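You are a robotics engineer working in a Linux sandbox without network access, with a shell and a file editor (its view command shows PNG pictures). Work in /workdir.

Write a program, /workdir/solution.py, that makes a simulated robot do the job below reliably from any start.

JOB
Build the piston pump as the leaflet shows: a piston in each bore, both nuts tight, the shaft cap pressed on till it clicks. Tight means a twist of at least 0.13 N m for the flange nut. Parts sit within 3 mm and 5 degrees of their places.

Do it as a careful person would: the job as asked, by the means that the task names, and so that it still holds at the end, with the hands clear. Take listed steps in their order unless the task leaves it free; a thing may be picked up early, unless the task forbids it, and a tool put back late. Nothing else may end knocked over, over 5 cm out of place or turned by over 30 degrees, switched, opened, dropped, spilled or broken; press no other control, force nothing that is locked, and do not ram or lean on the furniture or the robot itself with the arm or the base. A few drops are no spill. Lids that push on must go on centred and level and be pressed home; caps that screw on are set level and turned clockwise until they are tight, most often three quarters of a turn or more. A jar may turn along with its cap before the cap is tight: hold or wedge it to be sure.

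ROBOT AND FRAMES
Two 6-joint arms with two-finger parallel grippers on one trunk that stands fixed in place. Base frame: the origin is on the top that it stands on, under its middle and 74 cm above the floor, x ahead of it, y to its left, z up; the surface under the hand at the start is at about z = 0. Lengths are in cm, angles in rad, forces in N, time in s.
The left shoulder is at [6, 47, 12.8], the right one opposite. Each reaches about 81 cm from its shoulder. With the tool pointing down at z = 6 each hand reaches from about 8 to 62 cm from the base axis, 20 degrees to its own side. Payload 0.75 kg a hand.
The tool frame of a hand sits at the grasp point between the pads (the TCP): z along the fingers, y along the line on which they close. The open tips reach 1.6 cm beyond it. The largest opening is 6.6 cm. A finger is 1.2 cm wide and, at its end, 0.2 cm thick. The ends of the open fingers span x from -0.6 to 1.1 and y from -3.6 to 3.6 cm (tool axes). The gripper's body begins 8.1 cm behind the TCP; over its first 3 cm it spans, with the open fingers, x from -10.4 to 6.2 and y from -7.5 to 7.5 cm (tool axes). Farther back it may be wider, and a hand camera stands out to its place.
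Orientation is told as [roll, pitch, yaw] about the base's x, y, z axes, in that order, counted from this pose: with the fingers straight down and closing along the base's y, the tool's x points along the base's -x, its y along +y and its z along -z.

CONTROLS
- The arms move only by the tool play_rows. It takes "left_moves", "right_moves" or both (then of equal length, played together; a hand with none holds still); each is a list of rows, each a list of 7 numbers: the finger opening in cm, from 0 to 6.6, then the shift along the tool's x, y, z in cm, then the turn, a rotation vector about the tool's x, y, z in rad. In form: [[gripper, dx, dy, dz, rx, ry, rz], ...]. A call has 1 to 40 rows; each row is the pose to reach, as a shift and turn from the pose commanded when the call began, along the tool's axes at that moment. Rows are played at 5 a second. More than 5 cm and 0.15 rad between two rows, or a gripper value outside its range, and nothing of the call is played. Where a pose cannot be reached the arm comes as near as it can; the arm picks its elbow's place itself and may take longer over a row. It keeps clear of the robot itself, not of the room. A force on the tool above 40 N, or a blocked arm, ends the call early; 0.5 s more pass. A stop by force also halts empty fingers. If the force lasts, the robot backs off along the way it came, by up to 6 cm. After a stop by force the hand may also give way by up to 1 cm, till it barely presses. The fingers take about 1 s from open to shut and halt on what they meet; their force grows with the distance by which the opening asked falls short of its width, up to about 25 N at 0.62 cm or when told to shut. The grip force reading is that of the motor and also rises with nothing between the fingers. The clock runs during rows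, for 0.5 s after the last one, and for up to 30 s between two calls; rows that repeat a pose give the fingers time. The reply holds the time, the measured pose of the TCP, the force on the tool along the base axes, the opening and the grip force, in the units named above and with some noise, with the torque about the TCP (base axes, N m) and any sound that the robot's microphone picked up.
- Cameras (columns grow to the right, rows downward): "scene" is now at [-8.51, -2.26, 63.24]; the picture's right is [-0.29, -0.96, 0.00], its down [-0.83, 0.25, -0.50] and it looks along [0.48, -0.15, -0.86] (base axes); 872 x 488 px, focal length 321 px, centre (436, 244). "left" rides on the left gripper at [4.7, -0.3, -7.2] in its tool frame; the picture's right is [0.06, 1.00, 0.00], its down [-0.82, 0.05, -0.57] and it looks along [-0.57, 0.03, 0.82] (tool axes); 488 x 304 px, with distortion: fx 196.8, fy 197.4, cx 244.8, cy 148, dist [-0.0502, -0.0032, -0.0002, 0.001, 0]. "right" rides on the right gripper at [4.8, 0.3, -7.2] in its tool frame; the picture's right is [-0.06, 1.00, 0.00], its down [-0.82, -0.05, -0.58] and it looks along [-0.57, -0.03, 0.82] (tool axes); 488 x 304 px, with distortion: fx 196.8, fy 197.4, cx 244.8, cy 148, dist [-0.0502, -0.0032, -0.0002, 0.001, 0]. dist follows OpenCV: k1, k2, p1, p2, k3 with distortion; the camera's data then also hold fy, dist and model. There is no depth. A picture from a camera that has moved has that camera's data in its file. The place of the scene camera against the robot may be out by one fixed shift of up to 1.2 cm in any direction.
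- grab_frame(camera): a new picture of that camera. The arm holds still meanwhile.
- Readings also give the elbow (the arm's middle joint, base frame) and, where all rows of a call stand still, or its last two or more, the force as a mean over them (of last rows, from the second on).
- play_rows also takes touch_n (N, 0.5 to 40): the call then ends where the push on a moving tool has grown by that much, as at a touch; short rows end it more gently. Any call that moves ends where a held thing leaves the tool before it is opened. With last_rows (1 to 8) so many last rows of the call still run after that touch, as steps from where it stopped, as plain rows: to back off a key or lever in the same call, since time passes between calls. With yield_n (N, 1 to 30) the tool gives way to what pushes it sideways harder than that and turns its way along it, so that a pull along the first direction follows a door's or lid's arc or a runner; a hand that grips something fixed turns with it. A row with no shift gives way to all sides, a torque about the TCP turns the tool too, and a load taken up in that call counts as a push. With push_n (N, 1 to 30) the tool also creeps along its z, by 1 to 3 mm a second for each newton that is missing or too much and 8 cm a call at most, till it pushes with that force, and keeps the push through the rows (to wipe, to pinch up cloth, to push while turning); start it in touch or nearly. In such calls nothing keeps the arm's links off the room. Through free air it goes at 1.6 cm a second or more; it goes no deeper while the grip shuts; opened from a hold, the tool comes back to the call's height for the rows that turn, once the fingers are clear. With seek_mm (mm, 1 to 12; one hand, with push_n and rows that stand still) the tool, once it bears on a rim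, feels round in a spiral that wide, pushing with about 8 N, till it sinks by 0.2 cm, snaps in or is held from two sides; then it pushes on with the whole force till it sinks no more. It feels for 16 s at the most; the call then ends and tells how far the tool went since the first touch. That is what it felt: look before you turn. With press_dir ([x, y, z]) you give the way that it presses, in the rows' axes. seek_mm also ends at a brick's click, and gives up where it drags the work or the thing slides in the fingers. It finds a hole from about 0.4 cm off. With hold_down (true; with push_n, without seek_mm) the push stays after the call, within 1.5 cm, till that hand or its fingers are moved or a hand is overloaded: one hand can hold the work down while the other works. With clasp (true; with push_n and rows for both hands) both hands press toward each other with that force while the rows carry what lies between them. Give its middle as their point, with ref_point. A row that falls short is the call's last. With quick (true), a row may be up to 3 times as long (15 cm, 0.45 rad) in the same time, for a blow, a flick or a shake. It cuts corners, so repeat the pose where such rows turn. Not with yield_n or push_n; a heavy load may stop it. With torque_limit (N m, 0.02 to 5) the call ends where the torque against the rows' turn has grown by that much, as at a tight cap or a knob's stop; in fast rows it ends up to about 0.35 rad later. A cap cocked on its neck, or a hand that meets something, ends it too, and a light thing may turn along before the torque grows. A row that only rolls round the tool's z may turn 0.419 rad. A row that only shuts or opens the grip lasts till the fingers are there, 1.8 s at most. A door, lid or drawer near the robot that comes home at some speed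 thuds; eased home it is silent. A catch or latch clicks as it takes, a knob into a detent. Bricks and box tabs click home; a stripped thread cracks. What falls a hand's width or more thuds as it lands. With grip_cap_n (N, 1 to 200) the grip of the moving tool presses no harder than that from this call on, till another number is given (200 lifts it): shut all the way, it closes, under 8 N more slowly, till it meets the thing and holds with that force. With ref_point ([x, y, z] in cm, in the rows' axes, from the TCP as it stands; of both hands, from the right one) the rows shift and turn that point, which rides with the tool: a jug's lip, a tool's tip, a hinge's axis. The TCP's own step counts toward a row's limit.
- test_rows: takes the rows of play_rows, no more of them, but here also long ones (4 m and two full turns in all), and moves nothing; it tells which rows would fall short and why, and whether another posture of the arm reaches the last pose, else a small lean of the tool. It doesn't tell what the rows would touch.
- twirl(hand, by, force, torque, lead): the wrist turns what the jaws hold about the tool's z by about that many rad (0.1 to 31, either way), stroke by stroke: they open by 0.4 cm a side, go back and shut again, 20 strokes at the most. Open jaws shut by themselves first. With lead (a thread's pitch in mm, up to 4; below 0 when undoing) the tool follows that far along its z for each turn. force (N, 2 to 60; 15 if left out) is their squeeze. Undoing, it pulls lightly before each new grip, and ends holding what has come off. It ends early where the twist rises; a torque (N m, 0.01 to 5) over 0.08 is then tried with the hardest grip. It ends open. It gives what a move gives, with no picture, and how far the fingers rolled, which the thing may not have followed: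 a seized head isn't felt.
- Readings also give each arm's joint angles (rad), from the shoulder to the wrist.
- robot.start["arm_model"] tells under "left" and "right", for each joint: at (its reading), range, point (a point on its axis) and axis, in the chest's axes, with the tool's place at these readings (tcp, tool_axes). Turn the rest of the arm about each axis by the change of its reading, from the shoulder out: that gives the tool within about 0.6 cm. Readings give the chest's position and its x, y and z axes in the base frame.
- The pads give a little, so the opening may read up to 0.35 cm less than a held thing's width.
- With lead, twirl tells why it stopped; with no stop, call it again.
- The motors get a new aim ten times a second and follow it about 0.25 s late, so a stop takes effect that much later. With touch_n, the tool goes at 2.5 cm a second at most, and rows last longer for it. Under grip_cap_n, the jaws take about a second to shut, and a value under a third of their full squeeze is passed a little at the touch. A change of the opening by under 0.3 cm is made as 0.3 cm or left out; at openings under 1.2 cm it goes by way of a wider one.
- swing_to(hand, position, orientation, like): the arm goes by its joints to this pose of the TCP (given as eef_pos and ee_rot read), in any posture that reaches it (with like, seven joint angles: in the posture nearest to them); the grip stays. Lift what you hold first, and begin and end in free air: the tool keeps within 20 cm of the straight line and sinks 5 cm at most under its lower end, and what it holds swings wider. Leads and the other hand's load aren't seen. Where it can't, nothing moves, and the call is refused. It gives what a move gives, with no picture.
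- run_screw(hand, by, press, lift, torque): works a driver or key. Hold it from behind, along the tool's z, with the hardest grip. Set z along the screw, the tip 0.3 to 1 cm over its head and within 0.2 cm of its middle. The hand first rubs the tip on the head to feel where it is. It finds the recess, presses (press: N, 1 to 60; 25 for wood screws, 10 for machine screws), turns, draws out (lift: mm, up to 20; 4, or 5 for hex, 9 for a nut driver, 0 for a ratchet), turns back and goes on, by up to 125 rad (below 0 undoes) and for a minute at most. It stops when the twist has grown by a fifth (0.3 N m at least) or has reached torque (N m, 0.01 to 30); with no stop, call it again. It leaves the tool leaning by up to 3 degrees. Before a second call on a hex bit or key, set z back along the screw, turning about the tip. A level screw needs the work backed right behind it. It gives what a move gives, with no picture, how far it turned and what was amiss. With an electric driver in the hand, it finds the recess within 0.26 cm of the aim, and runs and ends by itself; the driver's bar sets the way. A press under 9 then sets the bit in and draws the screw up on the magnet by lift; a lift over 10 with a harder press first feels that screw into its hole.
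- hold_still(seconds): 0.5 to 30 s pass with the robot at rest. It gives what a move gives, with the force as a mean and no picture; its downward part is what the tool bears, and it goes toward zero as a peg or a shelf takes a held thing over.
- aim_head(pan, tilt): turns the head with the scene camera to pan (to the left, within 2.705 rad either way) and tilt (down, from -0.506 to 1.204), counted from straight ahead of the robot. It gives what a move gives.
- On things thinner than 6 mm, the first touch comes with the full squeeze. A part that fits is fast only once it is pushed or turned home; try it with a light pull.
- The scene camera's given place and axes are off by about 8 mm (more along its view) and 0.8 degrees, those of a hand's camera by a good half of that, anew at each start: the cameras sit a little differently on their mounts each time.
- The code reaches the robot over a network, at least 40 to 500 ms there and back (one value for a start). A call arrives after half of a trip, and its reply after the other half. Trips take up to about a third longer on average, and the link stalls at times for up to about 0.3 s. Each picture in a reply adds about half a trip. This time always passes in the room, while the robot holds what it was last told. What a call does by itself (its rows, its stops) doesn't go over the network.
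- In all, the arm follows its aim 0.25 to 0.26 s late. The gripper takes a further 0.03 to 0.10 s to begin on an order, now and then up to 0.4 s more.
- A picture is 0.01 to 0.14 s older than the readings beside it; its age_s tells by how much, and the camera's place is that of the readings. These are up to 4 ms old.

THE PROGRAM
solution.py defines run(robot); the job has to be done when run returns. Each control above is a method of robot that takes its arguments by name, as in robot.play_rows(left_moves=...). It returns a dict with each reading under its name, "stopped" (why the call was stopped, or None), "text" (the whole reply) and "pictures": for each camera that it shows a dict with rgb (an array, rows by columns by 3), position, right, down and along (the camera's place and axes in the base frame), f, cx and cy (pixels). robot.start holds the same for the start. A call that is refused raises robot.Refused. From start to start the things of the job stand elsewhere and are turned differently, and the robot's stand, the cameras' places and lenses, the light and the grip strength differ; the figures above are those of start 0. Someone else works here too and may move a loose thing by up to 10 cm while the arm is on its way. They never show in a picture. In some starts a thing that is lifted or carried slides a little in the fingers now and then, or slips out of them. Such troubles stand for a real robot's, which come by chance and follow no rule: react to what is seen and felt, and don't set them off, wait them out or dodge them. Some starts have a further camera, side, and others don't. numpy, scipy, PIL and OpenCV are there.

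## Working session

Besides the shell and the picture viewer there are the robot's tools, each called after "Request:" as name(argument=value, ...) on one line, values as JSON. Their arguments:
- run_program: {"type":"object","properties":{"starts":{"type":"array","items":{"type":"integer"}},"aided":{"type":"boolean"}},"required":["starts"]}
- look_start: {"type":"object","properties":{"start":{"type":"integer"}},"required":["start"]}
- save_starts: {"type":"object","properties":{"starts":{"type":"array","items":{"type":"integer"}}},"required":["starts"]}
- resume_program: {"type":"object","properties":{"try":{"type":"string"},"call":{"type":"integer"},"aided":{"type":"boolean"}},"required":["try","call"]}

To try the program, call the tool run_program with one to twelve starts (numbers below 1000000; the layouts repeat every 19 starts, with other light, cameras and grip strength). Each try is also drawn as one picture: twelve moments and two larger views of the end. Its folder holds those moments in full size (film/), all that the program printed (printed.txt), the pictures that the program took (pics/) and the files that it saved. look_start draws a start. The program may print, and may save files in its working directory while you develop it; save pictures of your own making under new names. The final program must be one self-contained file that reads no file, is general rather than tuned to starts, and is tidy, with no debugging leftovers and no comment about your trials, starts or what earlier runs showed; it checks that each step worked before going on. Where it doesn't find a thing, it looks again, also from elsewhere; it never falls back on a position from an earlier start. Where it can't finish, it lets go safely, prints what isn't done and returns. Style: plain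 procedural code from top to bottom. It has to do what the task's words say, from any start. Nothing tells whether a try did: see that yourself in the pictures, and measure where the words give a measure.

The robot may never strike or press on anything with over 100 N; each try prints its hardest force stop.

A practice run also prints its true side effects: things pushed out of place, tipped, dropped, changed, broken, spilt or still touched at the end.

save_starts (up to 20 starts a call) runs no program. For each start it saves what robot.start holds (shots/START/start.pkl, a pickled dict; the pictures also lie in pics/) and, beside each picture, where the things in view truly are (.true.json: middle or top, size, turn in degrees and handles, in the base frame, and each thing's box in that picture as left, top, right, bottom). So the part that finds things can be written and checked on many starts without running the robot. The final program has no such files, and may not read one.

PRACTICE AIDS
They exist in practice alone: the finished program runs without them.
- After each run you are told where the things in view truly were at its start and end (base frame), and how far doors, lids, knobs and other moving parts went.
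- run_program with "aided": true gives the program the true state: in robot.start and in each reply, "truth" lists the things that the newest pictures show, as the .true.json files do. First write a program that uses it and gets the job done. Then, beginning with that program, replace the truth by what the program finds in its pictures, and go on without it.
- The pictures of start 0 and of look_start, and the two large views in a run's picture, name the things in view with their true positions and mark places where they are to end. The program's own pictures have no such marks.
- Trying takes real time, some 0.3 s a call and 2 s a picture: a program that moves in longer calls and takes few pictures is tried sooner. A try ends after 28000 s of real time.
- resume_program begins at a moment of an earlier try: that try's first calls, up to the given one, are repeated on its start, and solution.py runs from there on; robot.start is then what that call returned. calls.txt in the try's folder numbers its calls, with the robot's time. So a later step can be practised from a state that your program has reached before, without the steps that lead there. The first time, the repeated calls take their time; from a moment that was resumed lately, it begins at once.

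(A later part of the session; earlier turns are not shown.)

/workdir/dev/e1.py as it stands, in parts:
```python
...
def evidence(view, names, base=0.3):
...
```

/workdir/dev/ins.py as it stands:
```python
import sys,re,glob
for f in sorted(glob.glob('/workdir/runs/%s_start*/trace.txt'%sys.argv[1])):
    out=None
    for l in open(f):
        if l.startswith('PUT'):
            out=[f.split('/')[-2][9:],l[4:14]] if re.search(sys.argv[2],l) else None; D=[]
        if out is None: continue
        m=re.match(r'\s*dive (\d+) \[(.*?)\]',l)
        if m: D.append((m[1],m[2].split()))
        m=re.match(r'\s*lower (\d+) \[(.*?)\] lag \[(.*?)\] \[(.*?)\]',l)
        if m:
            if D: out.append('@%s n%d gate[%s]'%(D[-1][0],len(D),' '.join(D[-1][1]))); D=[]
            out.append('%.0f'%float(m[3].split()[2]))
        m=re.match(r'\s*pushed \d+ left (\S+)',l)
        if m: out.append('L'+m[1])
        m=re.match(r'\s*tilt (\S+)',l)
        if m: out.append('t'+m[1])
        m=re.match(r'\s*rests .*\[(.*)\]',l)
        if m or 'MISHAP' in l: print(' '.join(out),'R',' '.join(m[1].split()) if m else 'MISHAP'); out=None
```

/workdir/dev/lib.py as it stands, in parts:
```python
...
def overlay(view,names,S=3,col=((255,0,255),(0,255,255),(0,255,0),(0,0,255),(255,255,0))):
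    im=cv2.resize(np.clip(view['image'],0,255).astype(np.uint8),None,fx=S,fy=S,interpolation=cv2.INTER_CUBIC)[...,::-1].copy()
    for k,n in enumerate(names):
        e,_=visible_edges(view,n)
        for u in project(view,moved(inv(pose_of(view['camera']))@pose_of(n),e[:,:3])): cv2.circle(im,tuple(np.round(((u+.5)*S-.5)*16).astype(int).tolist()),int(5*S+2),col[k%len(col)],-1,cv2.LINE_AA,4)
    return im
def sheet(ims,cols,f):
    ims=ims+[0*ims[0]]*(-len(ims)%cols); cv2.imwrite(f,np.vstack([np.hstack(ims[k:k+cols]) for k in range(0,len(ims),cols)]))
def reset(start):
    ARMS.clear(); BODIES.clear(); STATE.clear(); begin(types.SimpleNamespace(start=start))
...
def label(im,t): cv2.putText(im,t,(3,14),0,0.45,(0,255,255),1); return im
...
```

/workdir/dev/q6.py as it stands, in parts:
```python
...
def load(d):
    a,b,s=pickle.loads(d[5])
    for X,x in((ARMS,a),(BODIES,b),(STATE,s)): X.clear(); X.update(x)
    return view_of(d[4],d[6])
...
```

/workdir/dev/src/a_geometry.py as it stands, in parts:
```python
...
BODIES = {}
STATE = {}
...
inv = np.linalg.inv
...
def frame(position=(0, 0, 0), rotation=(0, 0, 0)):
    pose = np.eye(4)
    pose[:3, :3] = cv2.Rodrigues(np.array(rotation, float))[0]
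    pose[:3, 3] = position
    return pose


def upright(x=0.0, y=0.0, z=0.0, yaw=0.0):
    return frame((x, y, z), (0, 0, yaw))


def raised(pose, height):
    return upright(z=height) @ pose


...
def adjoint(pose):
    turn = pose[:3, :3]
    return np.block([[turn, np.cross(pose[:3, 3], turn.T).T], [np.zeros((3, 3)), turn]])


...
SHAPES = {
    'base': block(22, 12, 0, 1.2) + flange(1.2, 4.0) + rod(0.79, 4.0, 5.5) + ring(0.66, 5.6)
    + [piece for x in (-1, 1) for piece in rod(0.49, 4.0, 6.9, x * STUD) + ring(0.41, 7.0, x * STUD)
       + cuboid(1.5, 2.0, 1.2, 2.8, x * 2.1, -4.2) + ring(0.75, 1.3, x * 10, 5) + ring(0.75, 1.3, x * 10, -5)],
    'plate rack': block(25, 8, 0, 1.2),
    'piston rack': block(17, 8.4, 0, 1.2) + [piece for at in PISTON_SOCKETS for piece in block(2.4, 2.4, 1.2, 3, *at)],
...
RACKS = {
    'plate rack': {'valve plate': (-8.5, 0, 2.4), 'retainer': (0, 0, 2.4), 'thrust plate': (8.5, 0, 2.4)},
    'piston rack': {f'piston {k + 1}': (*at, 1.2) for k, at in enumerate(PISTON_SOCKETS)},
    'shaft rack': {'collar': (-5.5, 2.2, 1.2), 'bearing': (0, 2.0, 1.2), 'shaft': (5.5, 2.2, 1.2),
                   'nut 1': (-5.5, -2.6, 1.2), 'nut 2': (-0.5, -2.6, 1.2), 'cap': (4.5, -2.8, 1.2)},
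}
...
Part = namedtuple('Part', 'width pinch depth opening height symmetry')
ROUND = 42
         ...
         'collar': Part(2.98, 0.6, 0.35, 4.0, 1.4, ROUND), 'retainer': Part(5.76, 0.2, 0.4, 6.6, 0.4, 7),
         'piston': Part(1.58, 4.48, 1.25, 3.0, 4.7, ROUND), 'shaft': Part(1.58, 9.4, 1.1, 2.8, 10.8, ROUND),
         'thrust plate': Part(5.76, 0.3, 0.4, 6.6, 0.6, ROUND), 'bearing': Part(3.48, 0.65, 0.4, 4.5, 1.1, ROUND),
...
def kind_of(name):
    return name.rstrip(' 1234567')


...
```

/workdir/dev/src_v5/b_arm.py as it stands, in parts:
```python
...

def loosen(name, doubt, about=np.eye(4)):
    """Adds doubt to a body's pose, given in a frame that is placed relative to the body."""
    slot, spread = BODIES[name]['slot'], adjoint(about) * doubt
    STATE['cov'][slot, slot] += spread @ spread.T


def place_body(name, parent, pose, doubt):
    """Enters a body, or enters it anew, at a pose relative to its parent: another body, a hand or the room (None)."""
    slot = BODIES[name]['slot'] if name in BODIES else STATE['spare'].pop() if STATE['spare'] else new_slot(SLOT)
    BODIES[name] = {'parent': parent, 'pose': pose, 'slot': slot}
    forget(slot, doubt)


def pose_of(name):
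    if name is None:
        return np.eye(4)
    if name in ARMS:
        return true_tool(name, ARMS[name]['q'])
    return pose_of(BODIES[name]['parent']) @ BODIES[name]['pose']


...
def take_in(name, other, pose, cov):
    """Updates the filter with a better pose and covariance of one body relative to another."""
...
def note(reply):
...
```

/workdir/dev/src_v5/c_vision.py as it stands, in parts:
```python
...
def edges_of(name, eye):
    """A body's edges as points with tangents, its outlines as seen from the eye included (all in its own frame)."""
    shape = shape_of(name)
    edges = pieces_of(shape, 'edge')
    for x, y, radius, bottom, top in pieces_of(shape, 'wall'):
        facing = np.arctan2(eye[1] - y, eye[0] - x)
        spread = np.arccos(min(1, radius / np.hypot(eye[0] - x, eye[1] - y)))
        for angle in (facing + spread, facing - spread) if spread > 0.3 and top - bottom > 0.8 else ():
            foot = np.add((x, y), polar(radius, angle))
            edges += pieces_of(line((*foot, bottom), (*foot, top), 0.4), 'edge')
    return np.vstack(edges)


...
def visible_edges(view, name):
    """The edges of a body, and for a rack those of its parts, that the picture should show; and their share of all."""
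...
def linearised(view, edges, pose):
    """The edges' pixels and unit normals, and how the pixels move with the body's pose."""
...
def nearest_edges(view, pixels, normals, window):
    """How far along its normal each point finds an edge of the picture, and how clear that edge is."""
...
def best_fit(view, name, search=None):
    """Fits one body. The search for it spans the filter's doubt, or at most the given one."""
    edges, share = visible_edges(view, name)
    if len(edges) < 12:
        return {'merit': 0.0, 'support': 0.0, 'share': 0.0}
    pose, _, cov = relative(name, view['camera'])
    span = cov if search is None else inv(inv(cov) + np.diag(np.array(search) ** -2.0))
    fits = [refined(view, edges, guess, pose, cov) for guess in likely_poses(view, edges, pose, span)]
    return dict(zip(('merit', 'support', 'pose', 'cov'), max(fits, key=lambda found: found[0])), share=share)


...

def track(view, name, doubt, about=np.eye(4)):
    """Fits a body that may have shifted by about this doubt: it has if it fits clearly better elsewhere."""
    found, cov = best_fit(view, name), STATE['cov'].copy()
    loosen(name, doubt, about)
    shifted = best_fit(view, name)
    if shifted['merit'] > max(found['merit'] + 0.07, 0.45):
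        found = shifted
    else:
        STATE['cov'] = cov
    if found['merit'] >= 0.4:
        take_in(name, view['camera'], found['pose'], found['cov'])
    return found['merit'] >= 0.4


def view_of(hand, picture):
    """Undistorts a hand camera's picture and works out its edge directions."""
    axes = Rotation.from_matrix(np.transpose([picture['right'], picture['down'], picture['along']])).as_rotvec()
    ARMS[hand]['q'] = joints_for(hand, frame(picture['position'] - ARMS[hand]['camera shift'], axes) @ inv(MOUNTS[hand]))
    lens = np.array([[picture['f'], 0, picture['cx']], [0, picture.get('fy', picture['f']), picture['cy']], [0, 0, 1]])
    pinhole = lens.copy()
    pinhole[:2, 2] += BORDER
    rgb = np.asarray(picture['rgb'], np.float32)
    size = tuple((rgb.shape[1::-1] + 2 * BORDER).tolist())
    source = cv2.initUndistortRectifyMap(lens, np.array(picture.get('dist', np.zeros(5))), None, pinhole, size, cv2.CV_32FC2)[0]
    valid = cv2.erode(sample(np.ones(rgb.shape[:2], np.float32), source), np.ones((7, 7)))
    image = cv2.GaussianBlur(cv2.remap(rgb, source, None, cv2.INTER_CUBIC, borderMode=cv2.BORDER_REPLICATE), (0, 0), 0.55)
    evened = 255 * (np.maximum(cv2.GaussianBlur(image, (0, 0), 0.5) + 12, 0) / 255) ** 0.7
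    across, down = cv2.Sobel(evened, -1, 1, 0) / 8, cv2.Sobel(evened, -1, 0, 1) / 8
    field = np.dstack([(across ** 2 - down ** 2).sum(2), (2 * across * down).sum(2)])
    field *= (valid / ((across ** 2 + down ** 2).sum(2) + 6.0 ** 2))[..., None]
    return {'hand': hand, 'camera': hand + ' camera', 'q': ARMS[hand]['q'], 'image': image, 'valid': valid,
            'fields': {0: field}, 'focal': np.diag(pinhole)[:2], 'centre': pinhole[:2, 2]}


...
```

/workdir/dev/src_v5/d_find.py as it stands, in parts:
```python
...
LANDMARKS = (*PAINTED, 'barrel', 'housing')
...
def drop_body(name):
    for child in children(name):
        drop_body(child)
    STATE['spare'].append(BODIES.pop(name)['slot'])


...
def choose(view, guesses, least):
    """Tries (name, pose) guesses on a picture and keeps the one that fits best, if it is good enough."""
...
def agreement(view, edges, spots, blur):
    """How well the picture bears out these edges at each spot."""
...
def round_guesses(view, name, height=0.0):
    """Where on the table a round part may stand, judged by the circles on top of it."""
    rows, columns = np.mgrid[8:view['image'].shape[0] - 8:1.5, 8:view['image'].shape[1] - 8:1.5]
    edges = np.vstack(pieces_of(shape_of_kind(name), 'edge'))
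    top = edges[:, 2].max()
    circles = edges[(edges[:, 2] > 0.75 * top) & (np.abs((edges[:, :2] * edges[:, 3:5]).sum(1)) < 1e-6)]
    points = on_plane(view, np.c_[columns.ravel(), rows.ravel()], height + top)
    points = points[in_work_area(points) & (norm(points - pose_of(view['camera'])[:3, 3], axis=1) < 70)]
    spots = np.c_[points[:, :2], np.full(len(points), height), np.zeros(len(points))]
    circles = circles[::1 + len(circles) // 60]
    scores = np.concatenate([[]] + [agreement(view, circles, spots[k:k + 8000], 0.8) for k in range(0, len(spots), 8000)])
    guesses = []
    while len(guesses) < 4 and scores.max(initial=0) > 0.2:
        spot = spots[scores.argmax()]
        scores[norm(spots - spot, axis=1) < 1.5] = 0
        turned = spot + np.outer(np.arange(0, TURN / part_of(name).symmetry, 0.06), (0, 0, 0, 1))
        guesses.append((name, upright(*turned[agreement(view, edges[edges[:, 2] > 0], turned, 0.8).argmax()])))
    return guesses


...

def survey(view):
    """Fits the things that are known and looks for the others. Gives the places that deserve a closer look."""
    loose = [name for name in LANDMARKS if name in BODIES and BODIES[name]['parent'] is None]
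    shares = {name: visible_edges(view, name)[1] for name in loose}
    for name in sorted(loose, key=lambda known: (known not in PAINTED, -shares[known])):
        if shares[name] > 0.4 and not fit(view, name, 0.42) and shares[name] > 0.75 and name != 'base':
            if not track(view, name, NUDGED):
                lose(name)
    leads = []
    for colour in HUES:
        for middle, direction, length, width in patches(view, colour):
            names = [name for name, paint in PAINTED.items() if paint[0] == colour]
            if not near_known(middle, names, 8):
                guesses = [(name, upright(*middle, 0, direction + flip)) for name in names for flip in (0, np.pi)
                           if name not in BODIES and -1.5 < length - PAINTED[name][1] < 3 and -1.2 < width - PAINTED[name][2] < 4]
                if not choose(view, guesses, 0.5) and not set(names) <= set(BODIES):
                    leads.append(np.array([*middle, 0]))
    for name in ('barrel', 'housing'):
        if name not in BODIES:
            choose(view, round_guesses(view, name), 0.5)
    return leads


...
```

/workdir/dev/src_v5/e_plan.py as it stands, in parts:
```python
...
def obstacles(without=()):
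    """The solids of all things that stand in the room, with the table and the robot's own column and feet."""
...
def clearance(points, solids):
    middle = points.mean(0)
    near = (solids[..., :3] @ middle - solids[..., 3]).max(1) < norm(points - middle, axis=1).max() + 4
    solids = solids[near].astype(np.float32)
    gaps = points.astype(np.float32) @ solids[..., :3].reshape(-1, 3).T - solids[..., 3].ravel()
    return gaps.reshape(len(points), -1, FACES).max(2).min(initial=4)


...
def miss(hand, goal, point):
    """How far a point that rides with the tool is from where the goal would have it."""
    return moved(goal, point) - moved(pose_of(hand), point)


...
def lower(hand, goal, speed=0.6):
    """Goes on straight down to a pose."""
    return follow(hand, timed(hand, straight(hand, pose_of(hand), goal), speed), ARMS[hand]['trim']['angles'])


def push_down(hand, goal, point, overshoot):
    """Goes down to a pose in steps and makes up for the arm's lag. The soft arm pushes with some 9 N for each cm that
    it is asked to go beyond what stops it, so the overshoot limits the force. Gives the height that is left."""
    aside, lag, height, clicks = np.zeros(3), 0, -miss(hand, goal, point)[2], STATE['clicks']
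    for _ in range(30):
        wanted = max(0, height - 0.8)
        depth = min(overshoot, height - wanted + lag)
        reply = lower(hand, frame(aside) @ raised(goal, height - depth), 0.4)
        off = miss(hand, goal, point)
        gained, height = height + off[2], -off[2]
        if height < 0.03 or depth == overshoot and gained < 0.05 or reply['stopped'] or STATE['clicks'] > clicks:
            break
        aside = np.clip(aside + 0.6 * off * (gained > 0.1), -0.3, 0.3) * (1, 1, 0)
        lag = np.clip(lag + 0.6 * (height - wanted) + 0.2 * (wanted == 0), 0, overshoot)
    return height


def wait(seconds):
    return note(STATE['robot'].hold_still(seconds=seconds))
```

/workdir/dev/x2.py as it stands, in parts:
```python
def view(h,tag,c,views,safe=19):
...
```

```bash
cd /workdir/dev; python3 ins.py 050 'piston' | cut -c1-170 | sed 's/piston //; s/ bar//' | cut -d R -f1; grep -h -A22 "^PRESS" ../runs/050_start7/trace.txt | grep "lower\|pushed\|STOP" | sed 's/  */ /g' | head -40
```

```text
0 1 b t-0.001 t-0.000 t0.011 t0.051 
0 4 b t0.023 t0.033 
0 6 b @191 n5 gate[1.6 -0.4 2.6] 3 3 4 2 L-0.13 
0 2 b @226 n4 gate[0. -0. 2.8] 5 4 7 5 L-0.04 
0 5 b @265 n9 gate[-23.5 -1.8 14.1] 18 17 16 16 17 21 23 25 25 27 27 L-0.16 
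1 1 b t0.002 t-0.004 t-0.001 t0.006 t0.017 t0.035 
1 4 b t0.012 t0.015 t0.016 t0.009 t0.022 t0.031 
1 6 b @229 n3 gate[1.3 0.6 2.3] 0 4 3 2 L-0.04 
1 2 b @269 n3 gate[1.1 0.3 2.5] 3 2 4 -0 L-0.35 
1 5 b @320 n5 gate[-0.9 -0. 0.2] 3 3 6 8 11 14 17 20 23 15 L-0.93 
10 1 b t0.013 t0.015 t0.010 t0.011 t0.019 
10 4 b t0.021 t0.020 t0.035 
10 6 b @210 n3 gate[0.5 -0.4 1.7] 4 4 3 2 L-0.04 
10 2 b @247 n3 gate[0.6 0.4 1.4] 3 4 4 2 L-0.19 
10 5 b @280 n4 gate[-0.6 0.7 1.4] 2 3 2 L-0.04 
10 7 b @311 n3 gate[0.4 -0.7 2.2] 2 2 3 3 L-0.14 
10 3 b @347 n3 gate[0.3 0. 1.] 2 2 0 L-0.08 
3 1 b t0.009 t0.016 t0.036 
5 1 b t-0.007 t-0.004 t0.000 t0.009 t0.012 t0.013 t0.017 t0.018 
5 4 b t0.002 t0.004 t0.013 t0.022 t0.029 t0.057 
7 1 b t0.012 t0.017 t0.024 t0.032 
7 4 b t0.013 t0.026 t0.033 
7 6 b @220 n4 gate[1.3 0. 2.4] 6 4 5 6 7 L-0.03 
7 2 b @269 n4 gate[1.4 -0.4 2.3] 0 4 2 L-0.03 
7 5 b @304 n4 gate[1.5 0. 3.5] 6 3 3 6 7 7 L-0.19 
7 7 b @388 n5 gate[1.1 0.1 0.9] 2 4 3 3 L-0.21 
7 3 b @437 n4 gate[0.2 -0.9 3.6] 6 4 6 8 8 L-0.08 
8 1 b t0.009 t0.016 t0.009 t0.006 t0.003 
8 4 b t0.018 t0.005 t0.013 
8 6 b @242 n4 gate[-0.5 0.4 2.7] 5 3 6 6 6 L-0.14 
8 2 b @278 n3 gate[0.5 0.6 1.3] 2 5 2 L0.01 
8 5 b @311 n3 gate[-0. -0. 1.7] 3 3 2 L-0.02 
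8 7 b @349 n5 gate[-0.1 0.5 1.8] 2 2 2 L-0.02 
8 3 b @386 n7 gate[0.3 -0.1 0.3] 1 2 -2 L-0.30 
9 1 b t0.004 t0.016 t0.028 t0.050 
9 4 b t0.012 t0.007 t0.023 t0.034 
9 6 b @242 n6 gate[0.9 -0.9 2.8] 5 3 2 2 L-0.02 
9 2 b @288 n4 gate[0.9 -0.1 3.1] 3 3 2 2 L-0.09 
9 5 b @343 n6 gate[1. -0.6 3.7] 4 5 6 6 8 L0.02 
9 7 b @441 n4 gate[1.8 -1.4 5.1] 8 5 6 7 7 L-0.16 
 lower 185 [27.86 -5.27 16.25] lag [ 1.1 -0.2 5.6] [3.4, 7.2, 11.1]
 lower 186 [27.85 -5.28 15.81] lag [ 1.8 -0.3 6.9] [0.2, 0.2, 10.0]
 lower 235 [30.38 -6.84 14. ] lag [-0.1 -1.7 2.6] [3.1, 6.0, 8.3]
 lower 236 [30.26 -6.75 13.46] lag [ 0.1 -1.3 4.2] [2.1, 0.5, 11.8]
 lower 237 [30.3 -6.83 12.76] lag [-0.2 -2.2 4.1] [2.6, 0.9, 10.5]
 lower 238 [30.3 -6.86 12.35] lag [-0.6 -3. 5.6] [3.1, -0.9, 10.9]
 lower 239 [30.33 -6.82 12.28] lag [-0.5 -3.8 8. ] [1.2, -3.9, 12.8]
 lower 240 [30.34 -6.84 12.26] lag [-0.5 -4. 10.4] [1.4, -3.9, 20.5]
 lower 241 [30.35 -6.85 12.26] lag [-0.5 -4.1 13. ] [1.1, -3.9, 21.2]
 lower 282 [27.82 -3.55 13.61] lag [ 0.3 -0.7 2.3] [2.2, 3.6, 7.8]
 lower 283 [27.7 -3.46 13.13] lag [0.9 0.4 4.5] [1.7, 1.4, 7.7]
 lower 284 [27.86 -3.56 12.47] lag [ 1.1 -1. 4.6] [0.8, 2.6, 6.9]
 lower 285 [27.76 -3.53 12.21] lag [ 1.2 -0.7 4.5] [0.7, -0.5, 8.8]
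 lower 286 [27.8 -3.53 12.2 ] lag [ 1.7 -1. 6.6] [-1.1, -2.9, 10.9]
 pushed 286 left 0.03 [ 0.6 -0.3 0.3]
 lower 320 [28.7 -7.57 13.99] lag [ 0.3 -0.8 3.9] [3.1, 6.7, 3.9]
 lower 321 [28.63 -7.52 13.42] lag [ 0.6 -0.5 4.7] [1.2, 0.1, 8.3]
 lower 322 [28.68 -7.57 12.79] lag [ 0.7 -1.2 5.4] [0.8, -0.9, 9.1]
 lower 323 [28.67 -7.58 12.24] lag [ 0.8 -1.5 5.5] [1.8, -0.7, 12.1]
 lower 324 [28.68 -7.59 12.22] lag [ 0.8 -2. 7.8] [1.6, -5.1, 13.4]
 lower 325 [28.69 -7.61 12.21] lag [ 0.7 -2.2 10. ] [2.8, -1.9, 19.0]
 lower 326 [28.72 -7.63 12.2 ] lag [ 0.8 -2.6 12.1] [1.8, -3.9, 21.9]
 lower 334 [28.53 -7.63 12.21] lag [-0. 1.2 0.1] [0.6, 0.0, 8.7]
 lower 335 [28.55 -7.64 12.22] lag [-0. 1.8 0.6] [0.3, 4.5, 1.6]
 lower 336 [28.57 -7.66 12.21] lag [-0. 1.5 2.9] [-0.9, 2.7, 15.3]
 lower 337 [28.57 -7.66 12.21] lag [-0. 1.5 5.2] [-2.3, -1.8, 12.3]
 lower 338 [28.58 -7.66 12.21] lag [0.1 1.4 7.5] [-3.3, -0.4, 19.9]
 lower 339 [28.58 -7.66 12.22] lag [0.2 1.4 9.8] [-3.2, -1.4, 19.3]
 lower 340 [28.56 -7.68 12.2 ] lag [-0.1 1.5 11.9] [-4.0, -4.6, 20.8]
 lower 341 [28.56 -7.68 12.2 ] lag [ 0. 1.5 14.1] [-2.5, -1.8, 23.2]
 lower 342 [28.56 -7.7 12.21] lag [ 0. 1.4 16.4] [-3.9, -3.2, 25.7]
 lower 354 [28.74 -7.67 12.21] lag [ 0.1 -0.9 0.5] [0.5, 2.5, 10.1]
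 lower 355 [28.73 -7.66 12.21] lag [ 0.1 -1.3 2.7] [2.2, 0.7, 12.5]
 lower 356 [28.73 -7.65 12.21] lag [ 0.2 -1.2 5. ] [2.2, 0.8, 15.1]
 lower 357 [28.72 -7.66 12.21] lag [ 0.2 -1.1 7.2] [1.6, -0.8, 18.3]
 lower 358 [28.71 -7.66 12.21] lag [ 0.1 -1. 9.5] [0.1, -2.9, 17.7]
 lower 359 [28.71 -7.67 12.22] lag [ 0.1 -1.1 11.8] [-0.2, -4.7, 19.9]
 lower 360 [28.71 -7.67 12.21] lag [ 0.2 -1.1 14. ] [0.8, -3.6, 23.0]
 lower 361 [28.71 -7.68 12.22] lag [ 0.2 -1.2 16.3] [-1.6, -5.8, 23.0]
 lower 402 [30.63 -4.83 13.91] lag [0.9 0.2 4. ] [5.6, 7.4, 4.6]
```

```bash
cd /workdir; ls shots/4 shots/4/pics; python3 - <<'P'
import cv2,numpy as np,json,glob
ims=[cv2.imread('shots/%d/pics/000_scene.png'%s) for s in (4,18,6,2)]
cv2.imwrite('/tmp/a.png',np.vstack([np.hstack(ims[:2]),np.hstack(ims[2:])]))
for s in range(19):
    T={}
    for f in glob.glob('shots/%d/pics/*.true.json'%s):
        d=json.load(open(f)); d=d if isinstance(d,list) else d.get('things',d)
        for t in d: T[t['name']]=t
    print(s,[(n[:12],[round(x) for x in (t.get('middle') or t.get('top'))[:2]]) for n,t in T.items() if any(k in n for k in('leaf','base','barrel','housing'))])
P
```

```text
shots/4:
pics
start.pkl

shots/4/pics:
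000_left.json
000_left.png
000_left.true.json
000_right.json
000_right.png
000_right.true.json
000_scene.json
000_scene.png
000_scene.true.jsonTraceback (most recent call last):
  File "<stdin>", line 9, in <module>
TypeError: 'NoneType' object is not subscriptable
```

View /tmp/a.png

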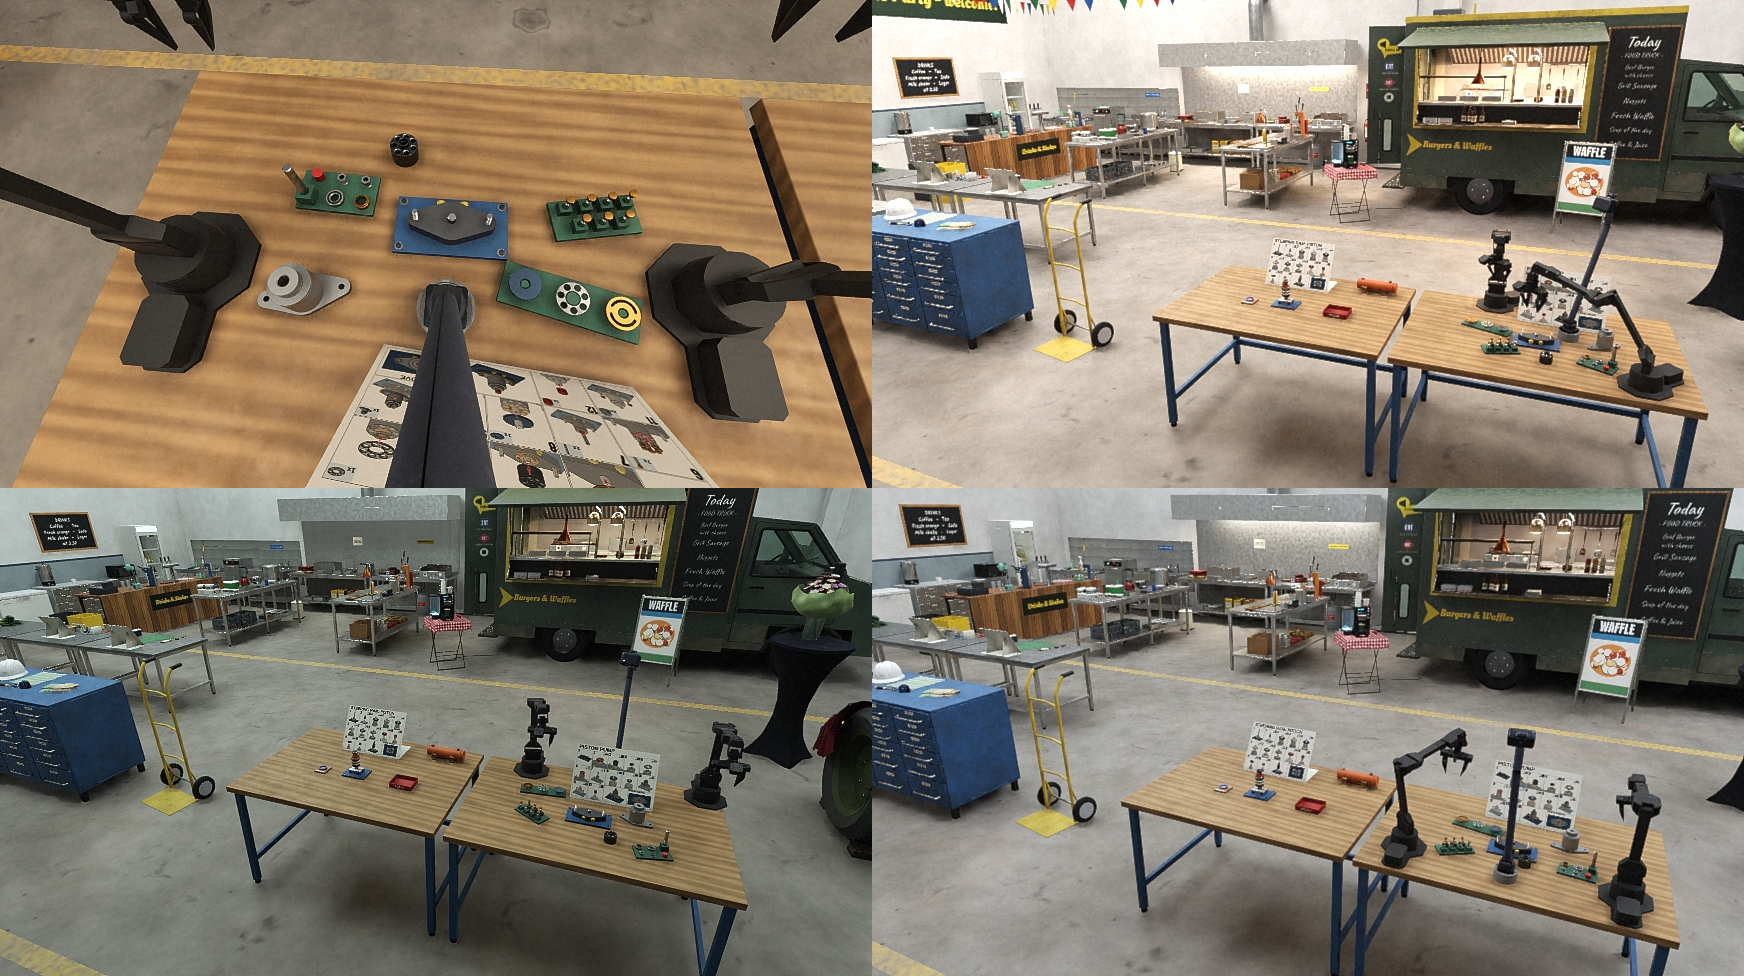

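```bash
cd /workdir/dev; python3 - <<'P'
import re
def sub(f,a,b,n=1):
    s=open('src/'+f).read(); assert s.count(a)>=1,(f,a); assert n==0 or s.count(a)==n,(f,a,s.count(a)); open('src/'+f,'w').write(s.replace(a,b))
def between(f,a,b,new):
    s=open('src/'+f).read(); i=s.index(a); j=s.index(b,i) if b else len(s); open('src/'+f,'w').write(s[:i]+new+s[j:])
# geometry
sub('a_geometry.py',"'piston': Part(1.58, 4.48, 1.25, 3.0, 4.7, ROUND), 'shaft': Part(1.58, 9.4, 1.1, 2.8, 10.8, ROUND)","'piston': Part(1.38, 4.48, 1.25, 3.0, 4.7, ROUND), 'shaft': Part(1.58, 7.4, 1.1, 2.8, 10.8, ROUND)")
# arm
between('b_arm.py','def loosen(','def place_body','''def about(pose, doubt):
    """A doubt that is given in a frame which is placed relative to a body."""
    return adjoint(pose) * doubt


def loosen(name, doubt):
    slot, spread = BODIES[name]['slot'], np.diag(doubt) if np.ndim(doubt) == 1 else doubt
    STATE['cov'][slot, slot] += spread @ spread.T


''')
# vision
sub('c_vision.py',"spread = np.arccos(min(1, radius / np.hypot(eye[0] - x, eye[1] - y)))","spread = np.arccos(radius / max(radius, np.hypot(eye[0] - x, eye[1] - y)))")
sub('c_vision.py',"max(fits, key=lambda found: found[0])), share=share)","max(fits, key=lambda found: found[0])), share=share, count=len(edges))")
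between('c_vision.py','def track(','def view_of','''def evidence(view):
    """How far a picture bears out the whole scene: edges that are there count for it, and missing ones against it."""
    total = 0
    for name, body in BODIES.items():
        known = kind_of(name) in SHAPES and name != 'leaflet' and body['parent'] not in RACKS
        edges = visible_edges(view, name)[0] if known else []
        if len(edges):
            pixels, normals, _ = linearised(view, edges, inv(pose_of(view['camera'])) @ pose_of(name))
            offsets, clarity = nearest_edges(view, pixels, normals, 1.5)
            total += np.sum(clarity * np.exp(-(offsets / 0.9) ** 2) - 0.3)
    return total


def evidence_with(view, name, found):
    """The evidence with a body at a fitted pose. A body gains nothing here by borrowing the edges of another."""
    body = BODIES[name]
    pose, body['pose'] = body['pose'], inv(pose_of(body['parent'])) @ pose_of(view['camera']) @ found['pose']
    total, body['pose'] = evidence(view), pose
    return total


def track(view, name, *shifts):
    """Fits a body that may have shifted in one of these ways. It has, if that explains the picture clearly better."""
    found, cov = best_fit(view, name), STATE['cov']
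    kept = cov
    for shift in shifts:
        STATE['cov'] = cov.copy()
        loosen(name, shift)
        shifted = best_fit(view, name)
        if shifted['merit'] > max(found['merit'] + 0.07, 0.45):
            if evidence_with(view, name, shifted) > evidence_with(view, name, found) + 0.08 * found['count']:
                found, kept = shifted, STATE['cov']
    STATE['cov'] = kept
    if found['merit'] >= 0.4:
        take_in(name, view['camera'], found['pose'], found['cov'])
    return found['merit'] >= 0.4


''')
# survey
sub('d_find.py','''def survey(view):''','''def is_taken(point, name):
    """Whether something other than this thing stands at a place on the table."""
    return clearance(np.array([[*point[:2], 0.5]]), obstacles([name, 'leaflet'])[1:]) < 1


def survey(view):''')
sub('d_find.py','''        if name not in BODIES:
            choose(view, round_guesses(view, name), 0.5)
''','''        if name in loose and name in BODIES and is_taken(pose_of(name)[:3, 3], name):
            drop_body(name)
        if name not in BODIES:
            choose(view, [(name, pose) for pose in round_guesses(view, name) if not is_taken(pose[:3, 3], name)], 0.5)
''')
sub('d_find.py','''        guesses.append((name, upright(*turned[agreement(view, edges[edges[:, 2] > 0], turned, 0.8).argmax()])))''','''        guesses.append(upright(*turned[agreement(view, edges[edges[:, 2] > 0], turned, 0.8).argmax()]))''')
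sub('d_find.py',"while len(guesses) < 4 and","while len(guesses) < 6 and")
# push_down
between('e_plan.py','def push_down(','def wait','''def push_down(hand, goal, point, overshoot):
    """Goes down to a pose in steps and makes up for the arm's lag. The soft arm pushes with some 9 N for each cm that
    it is asked to go beyond what stops it, so the overshoot limits the force. Gives the height that is left."""
    aside, lag, stalls, height, clicks = np.zeros(3), 0, 0, -miss(hand, goal, point)[2], STATE['clicks']
    for _ in range(30):
        wanted = max(0, height - 0.8)
        depth = min(overshoot, height - wanted + lag)
        reply = lower(hand, frame(aside) @ raised(goal, height - depth), 0.4)
        off = miss(hand, goal, point)
        gained, height = height + off[2], -off[2]
        stalls = stalls + 1 if gained < 0.05 else 0
        if height < 0.03 or stalls and depth == overshoot or stalls > 2 and height < 0.3:
            break
        if reply['stopped'] or STATE['clicks'] > clicks:
            break
        aside = np.clip(aside + 0.6 * off * (gained > 0.1), -0.3, 0.3) * (1, 1, 0)
        lag = np.clip(lag + 0.6 * (height - wanted) + 0.2 * (wanted == 0), 0, overshoot)
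    return height


''')
P
cat > s1.py <<'P'
from lib import *
import json
for run in sys.argv[1:]:
    L=pickle.load(open('/workdir/runs/%s/log.pkl'%run,'rb')); reset(L[0][2]); k=0
    for m,kw,r in L[1:32]:
        if isinstance(r,str): continue
        if m=='grab_frame':
            survey(view_of(kw['camera'],r['pictures'][kw['camera']])); k+=1
            if k==12: break
        else: note(r)
    print(run,[(n[:6],pose_of(n)[:2,3].round().tolist()) for n in LANDMARKS if n in BODIES])
P
python3 s1.py 050_start2 050_start4 050_start0 050_start1 050_start3 & python3 s1.py 050_start5 050_start7 050_start8 050_start9 050_start10; wait
```

```text
050_start5 [('base', [28.0, 5.0]), ('plate ', [44.0, 23.0]), ('piston', [9.0, 23.0]), ('shaft ', [20.0, -20.0]), ('barrel', [15.0, -2.0]), ('housin', [44.0, -19.0])]
050_start7 [('base', [29.0, -5.0]), ('plate ', [41.0, 14.0]), ('piston', [9.0, 18.0]), ('barrel', [26.0, -20.0]), ('housin', [40.0, -23.0])]
050_start8 [('base', [28.0, 7.0]), ('plate ', [42.0, 27.0]), ('shaft ', [14.0, -27.0]), ('barrel', [18.0, -0.0]), ('housin', [46.0, -18.0])]
050_start9 [('base', [28.0, -5.0]), ('plate ', [45.0, 11.0]), ('piston', [24.0, 16.0]), ('barrel', [12.0, -11.0]), ('housin', [47.0, -26.0])]
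050_start10 [('base', [30.0, 4.0]), ('plate ', [47.0, 25.0]), ('piston', [19.0, 18.0]), ('barrel', [22.0, -12.0]), ('housin', [46.0, -25.0])]
050_start2 [('base', [24.0, 0.0]), ('plate ', [39.0, 19.0]), ('barrel', [14.0, -6.0]), ('housin', [38.0, -24.0])]
050_start4 [('base', [17.0, -0.0]), ('plate ', [4.0, -22.0]), ('piston', [21.0, -28.0]), ('shaft ', [23.0, 23.0]), ('housin', [2.0, 26.0])]
050_start0 [('base', [23.0, -0.0]), ('plate ', [41.0, 24.0]), ('piston', [5.0, 20.0]), ('shaft ', [17.0, -26.0]), ('barrel', [9.0, -14.0]), ('housin', [31.0, -32.0])]
050_start1 [('base', [29.0, 5.0]), ('plate ', [45.0, 28.0]), ('piston', [11.0, 22.0]), ('shaft ', [22.0, -28.0]), ('barrel', [16.0, -11.0]), ('housin', [47.0, -22.0])]
050_start3 [('base', [29.0, -5.0]), ('plate ', [42.0, 15.0]), ('piston', [16.0, 21.0]), ('barrel', [23.0, -19.0]), ('housin', [42.0, -32.0])]
```

```bash
cd /workdir/dev; cat > s2.py <<'P'
from lib import *
run=sys.argv[1]
L=pickle.load(open('/workdir/runs/%s/log.pkl'%run,'rb')); reset(L[0][2]); k=0; ims=[]
_bf=best_fit
def best_fit(view,name,search=None):
    f=_bf(view,name,search)
    if f['merit']>0.4: print('   ',name,pose_of(name)[:2,3].round(1),'%.2f/%.2f'%(f['merit'],f['share']),end=';')
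    return f
for m,kw,r in L[1:32]:
    if isinstance(r,str): continue
    if m=='grab_frame':
        v=view_of(kw['camera'],r['pictures'][kw['camera']]); print('\nview',k,end=''); survey(v); k+=1
        ims.append(label(overlay(v,[n for n in LANDMARKS if n in BODIES],S=1),str(k-1)))
        if k==12: break
    else: note(r)
sheet(ims,3,'/tmp/a.png')
P
python3 s2.py 050_start4
```

```text
view 0
view 1
view 2
view 3
view 4
view 5
view 6
view 7
view 8
view 9
view 10
view 11
```

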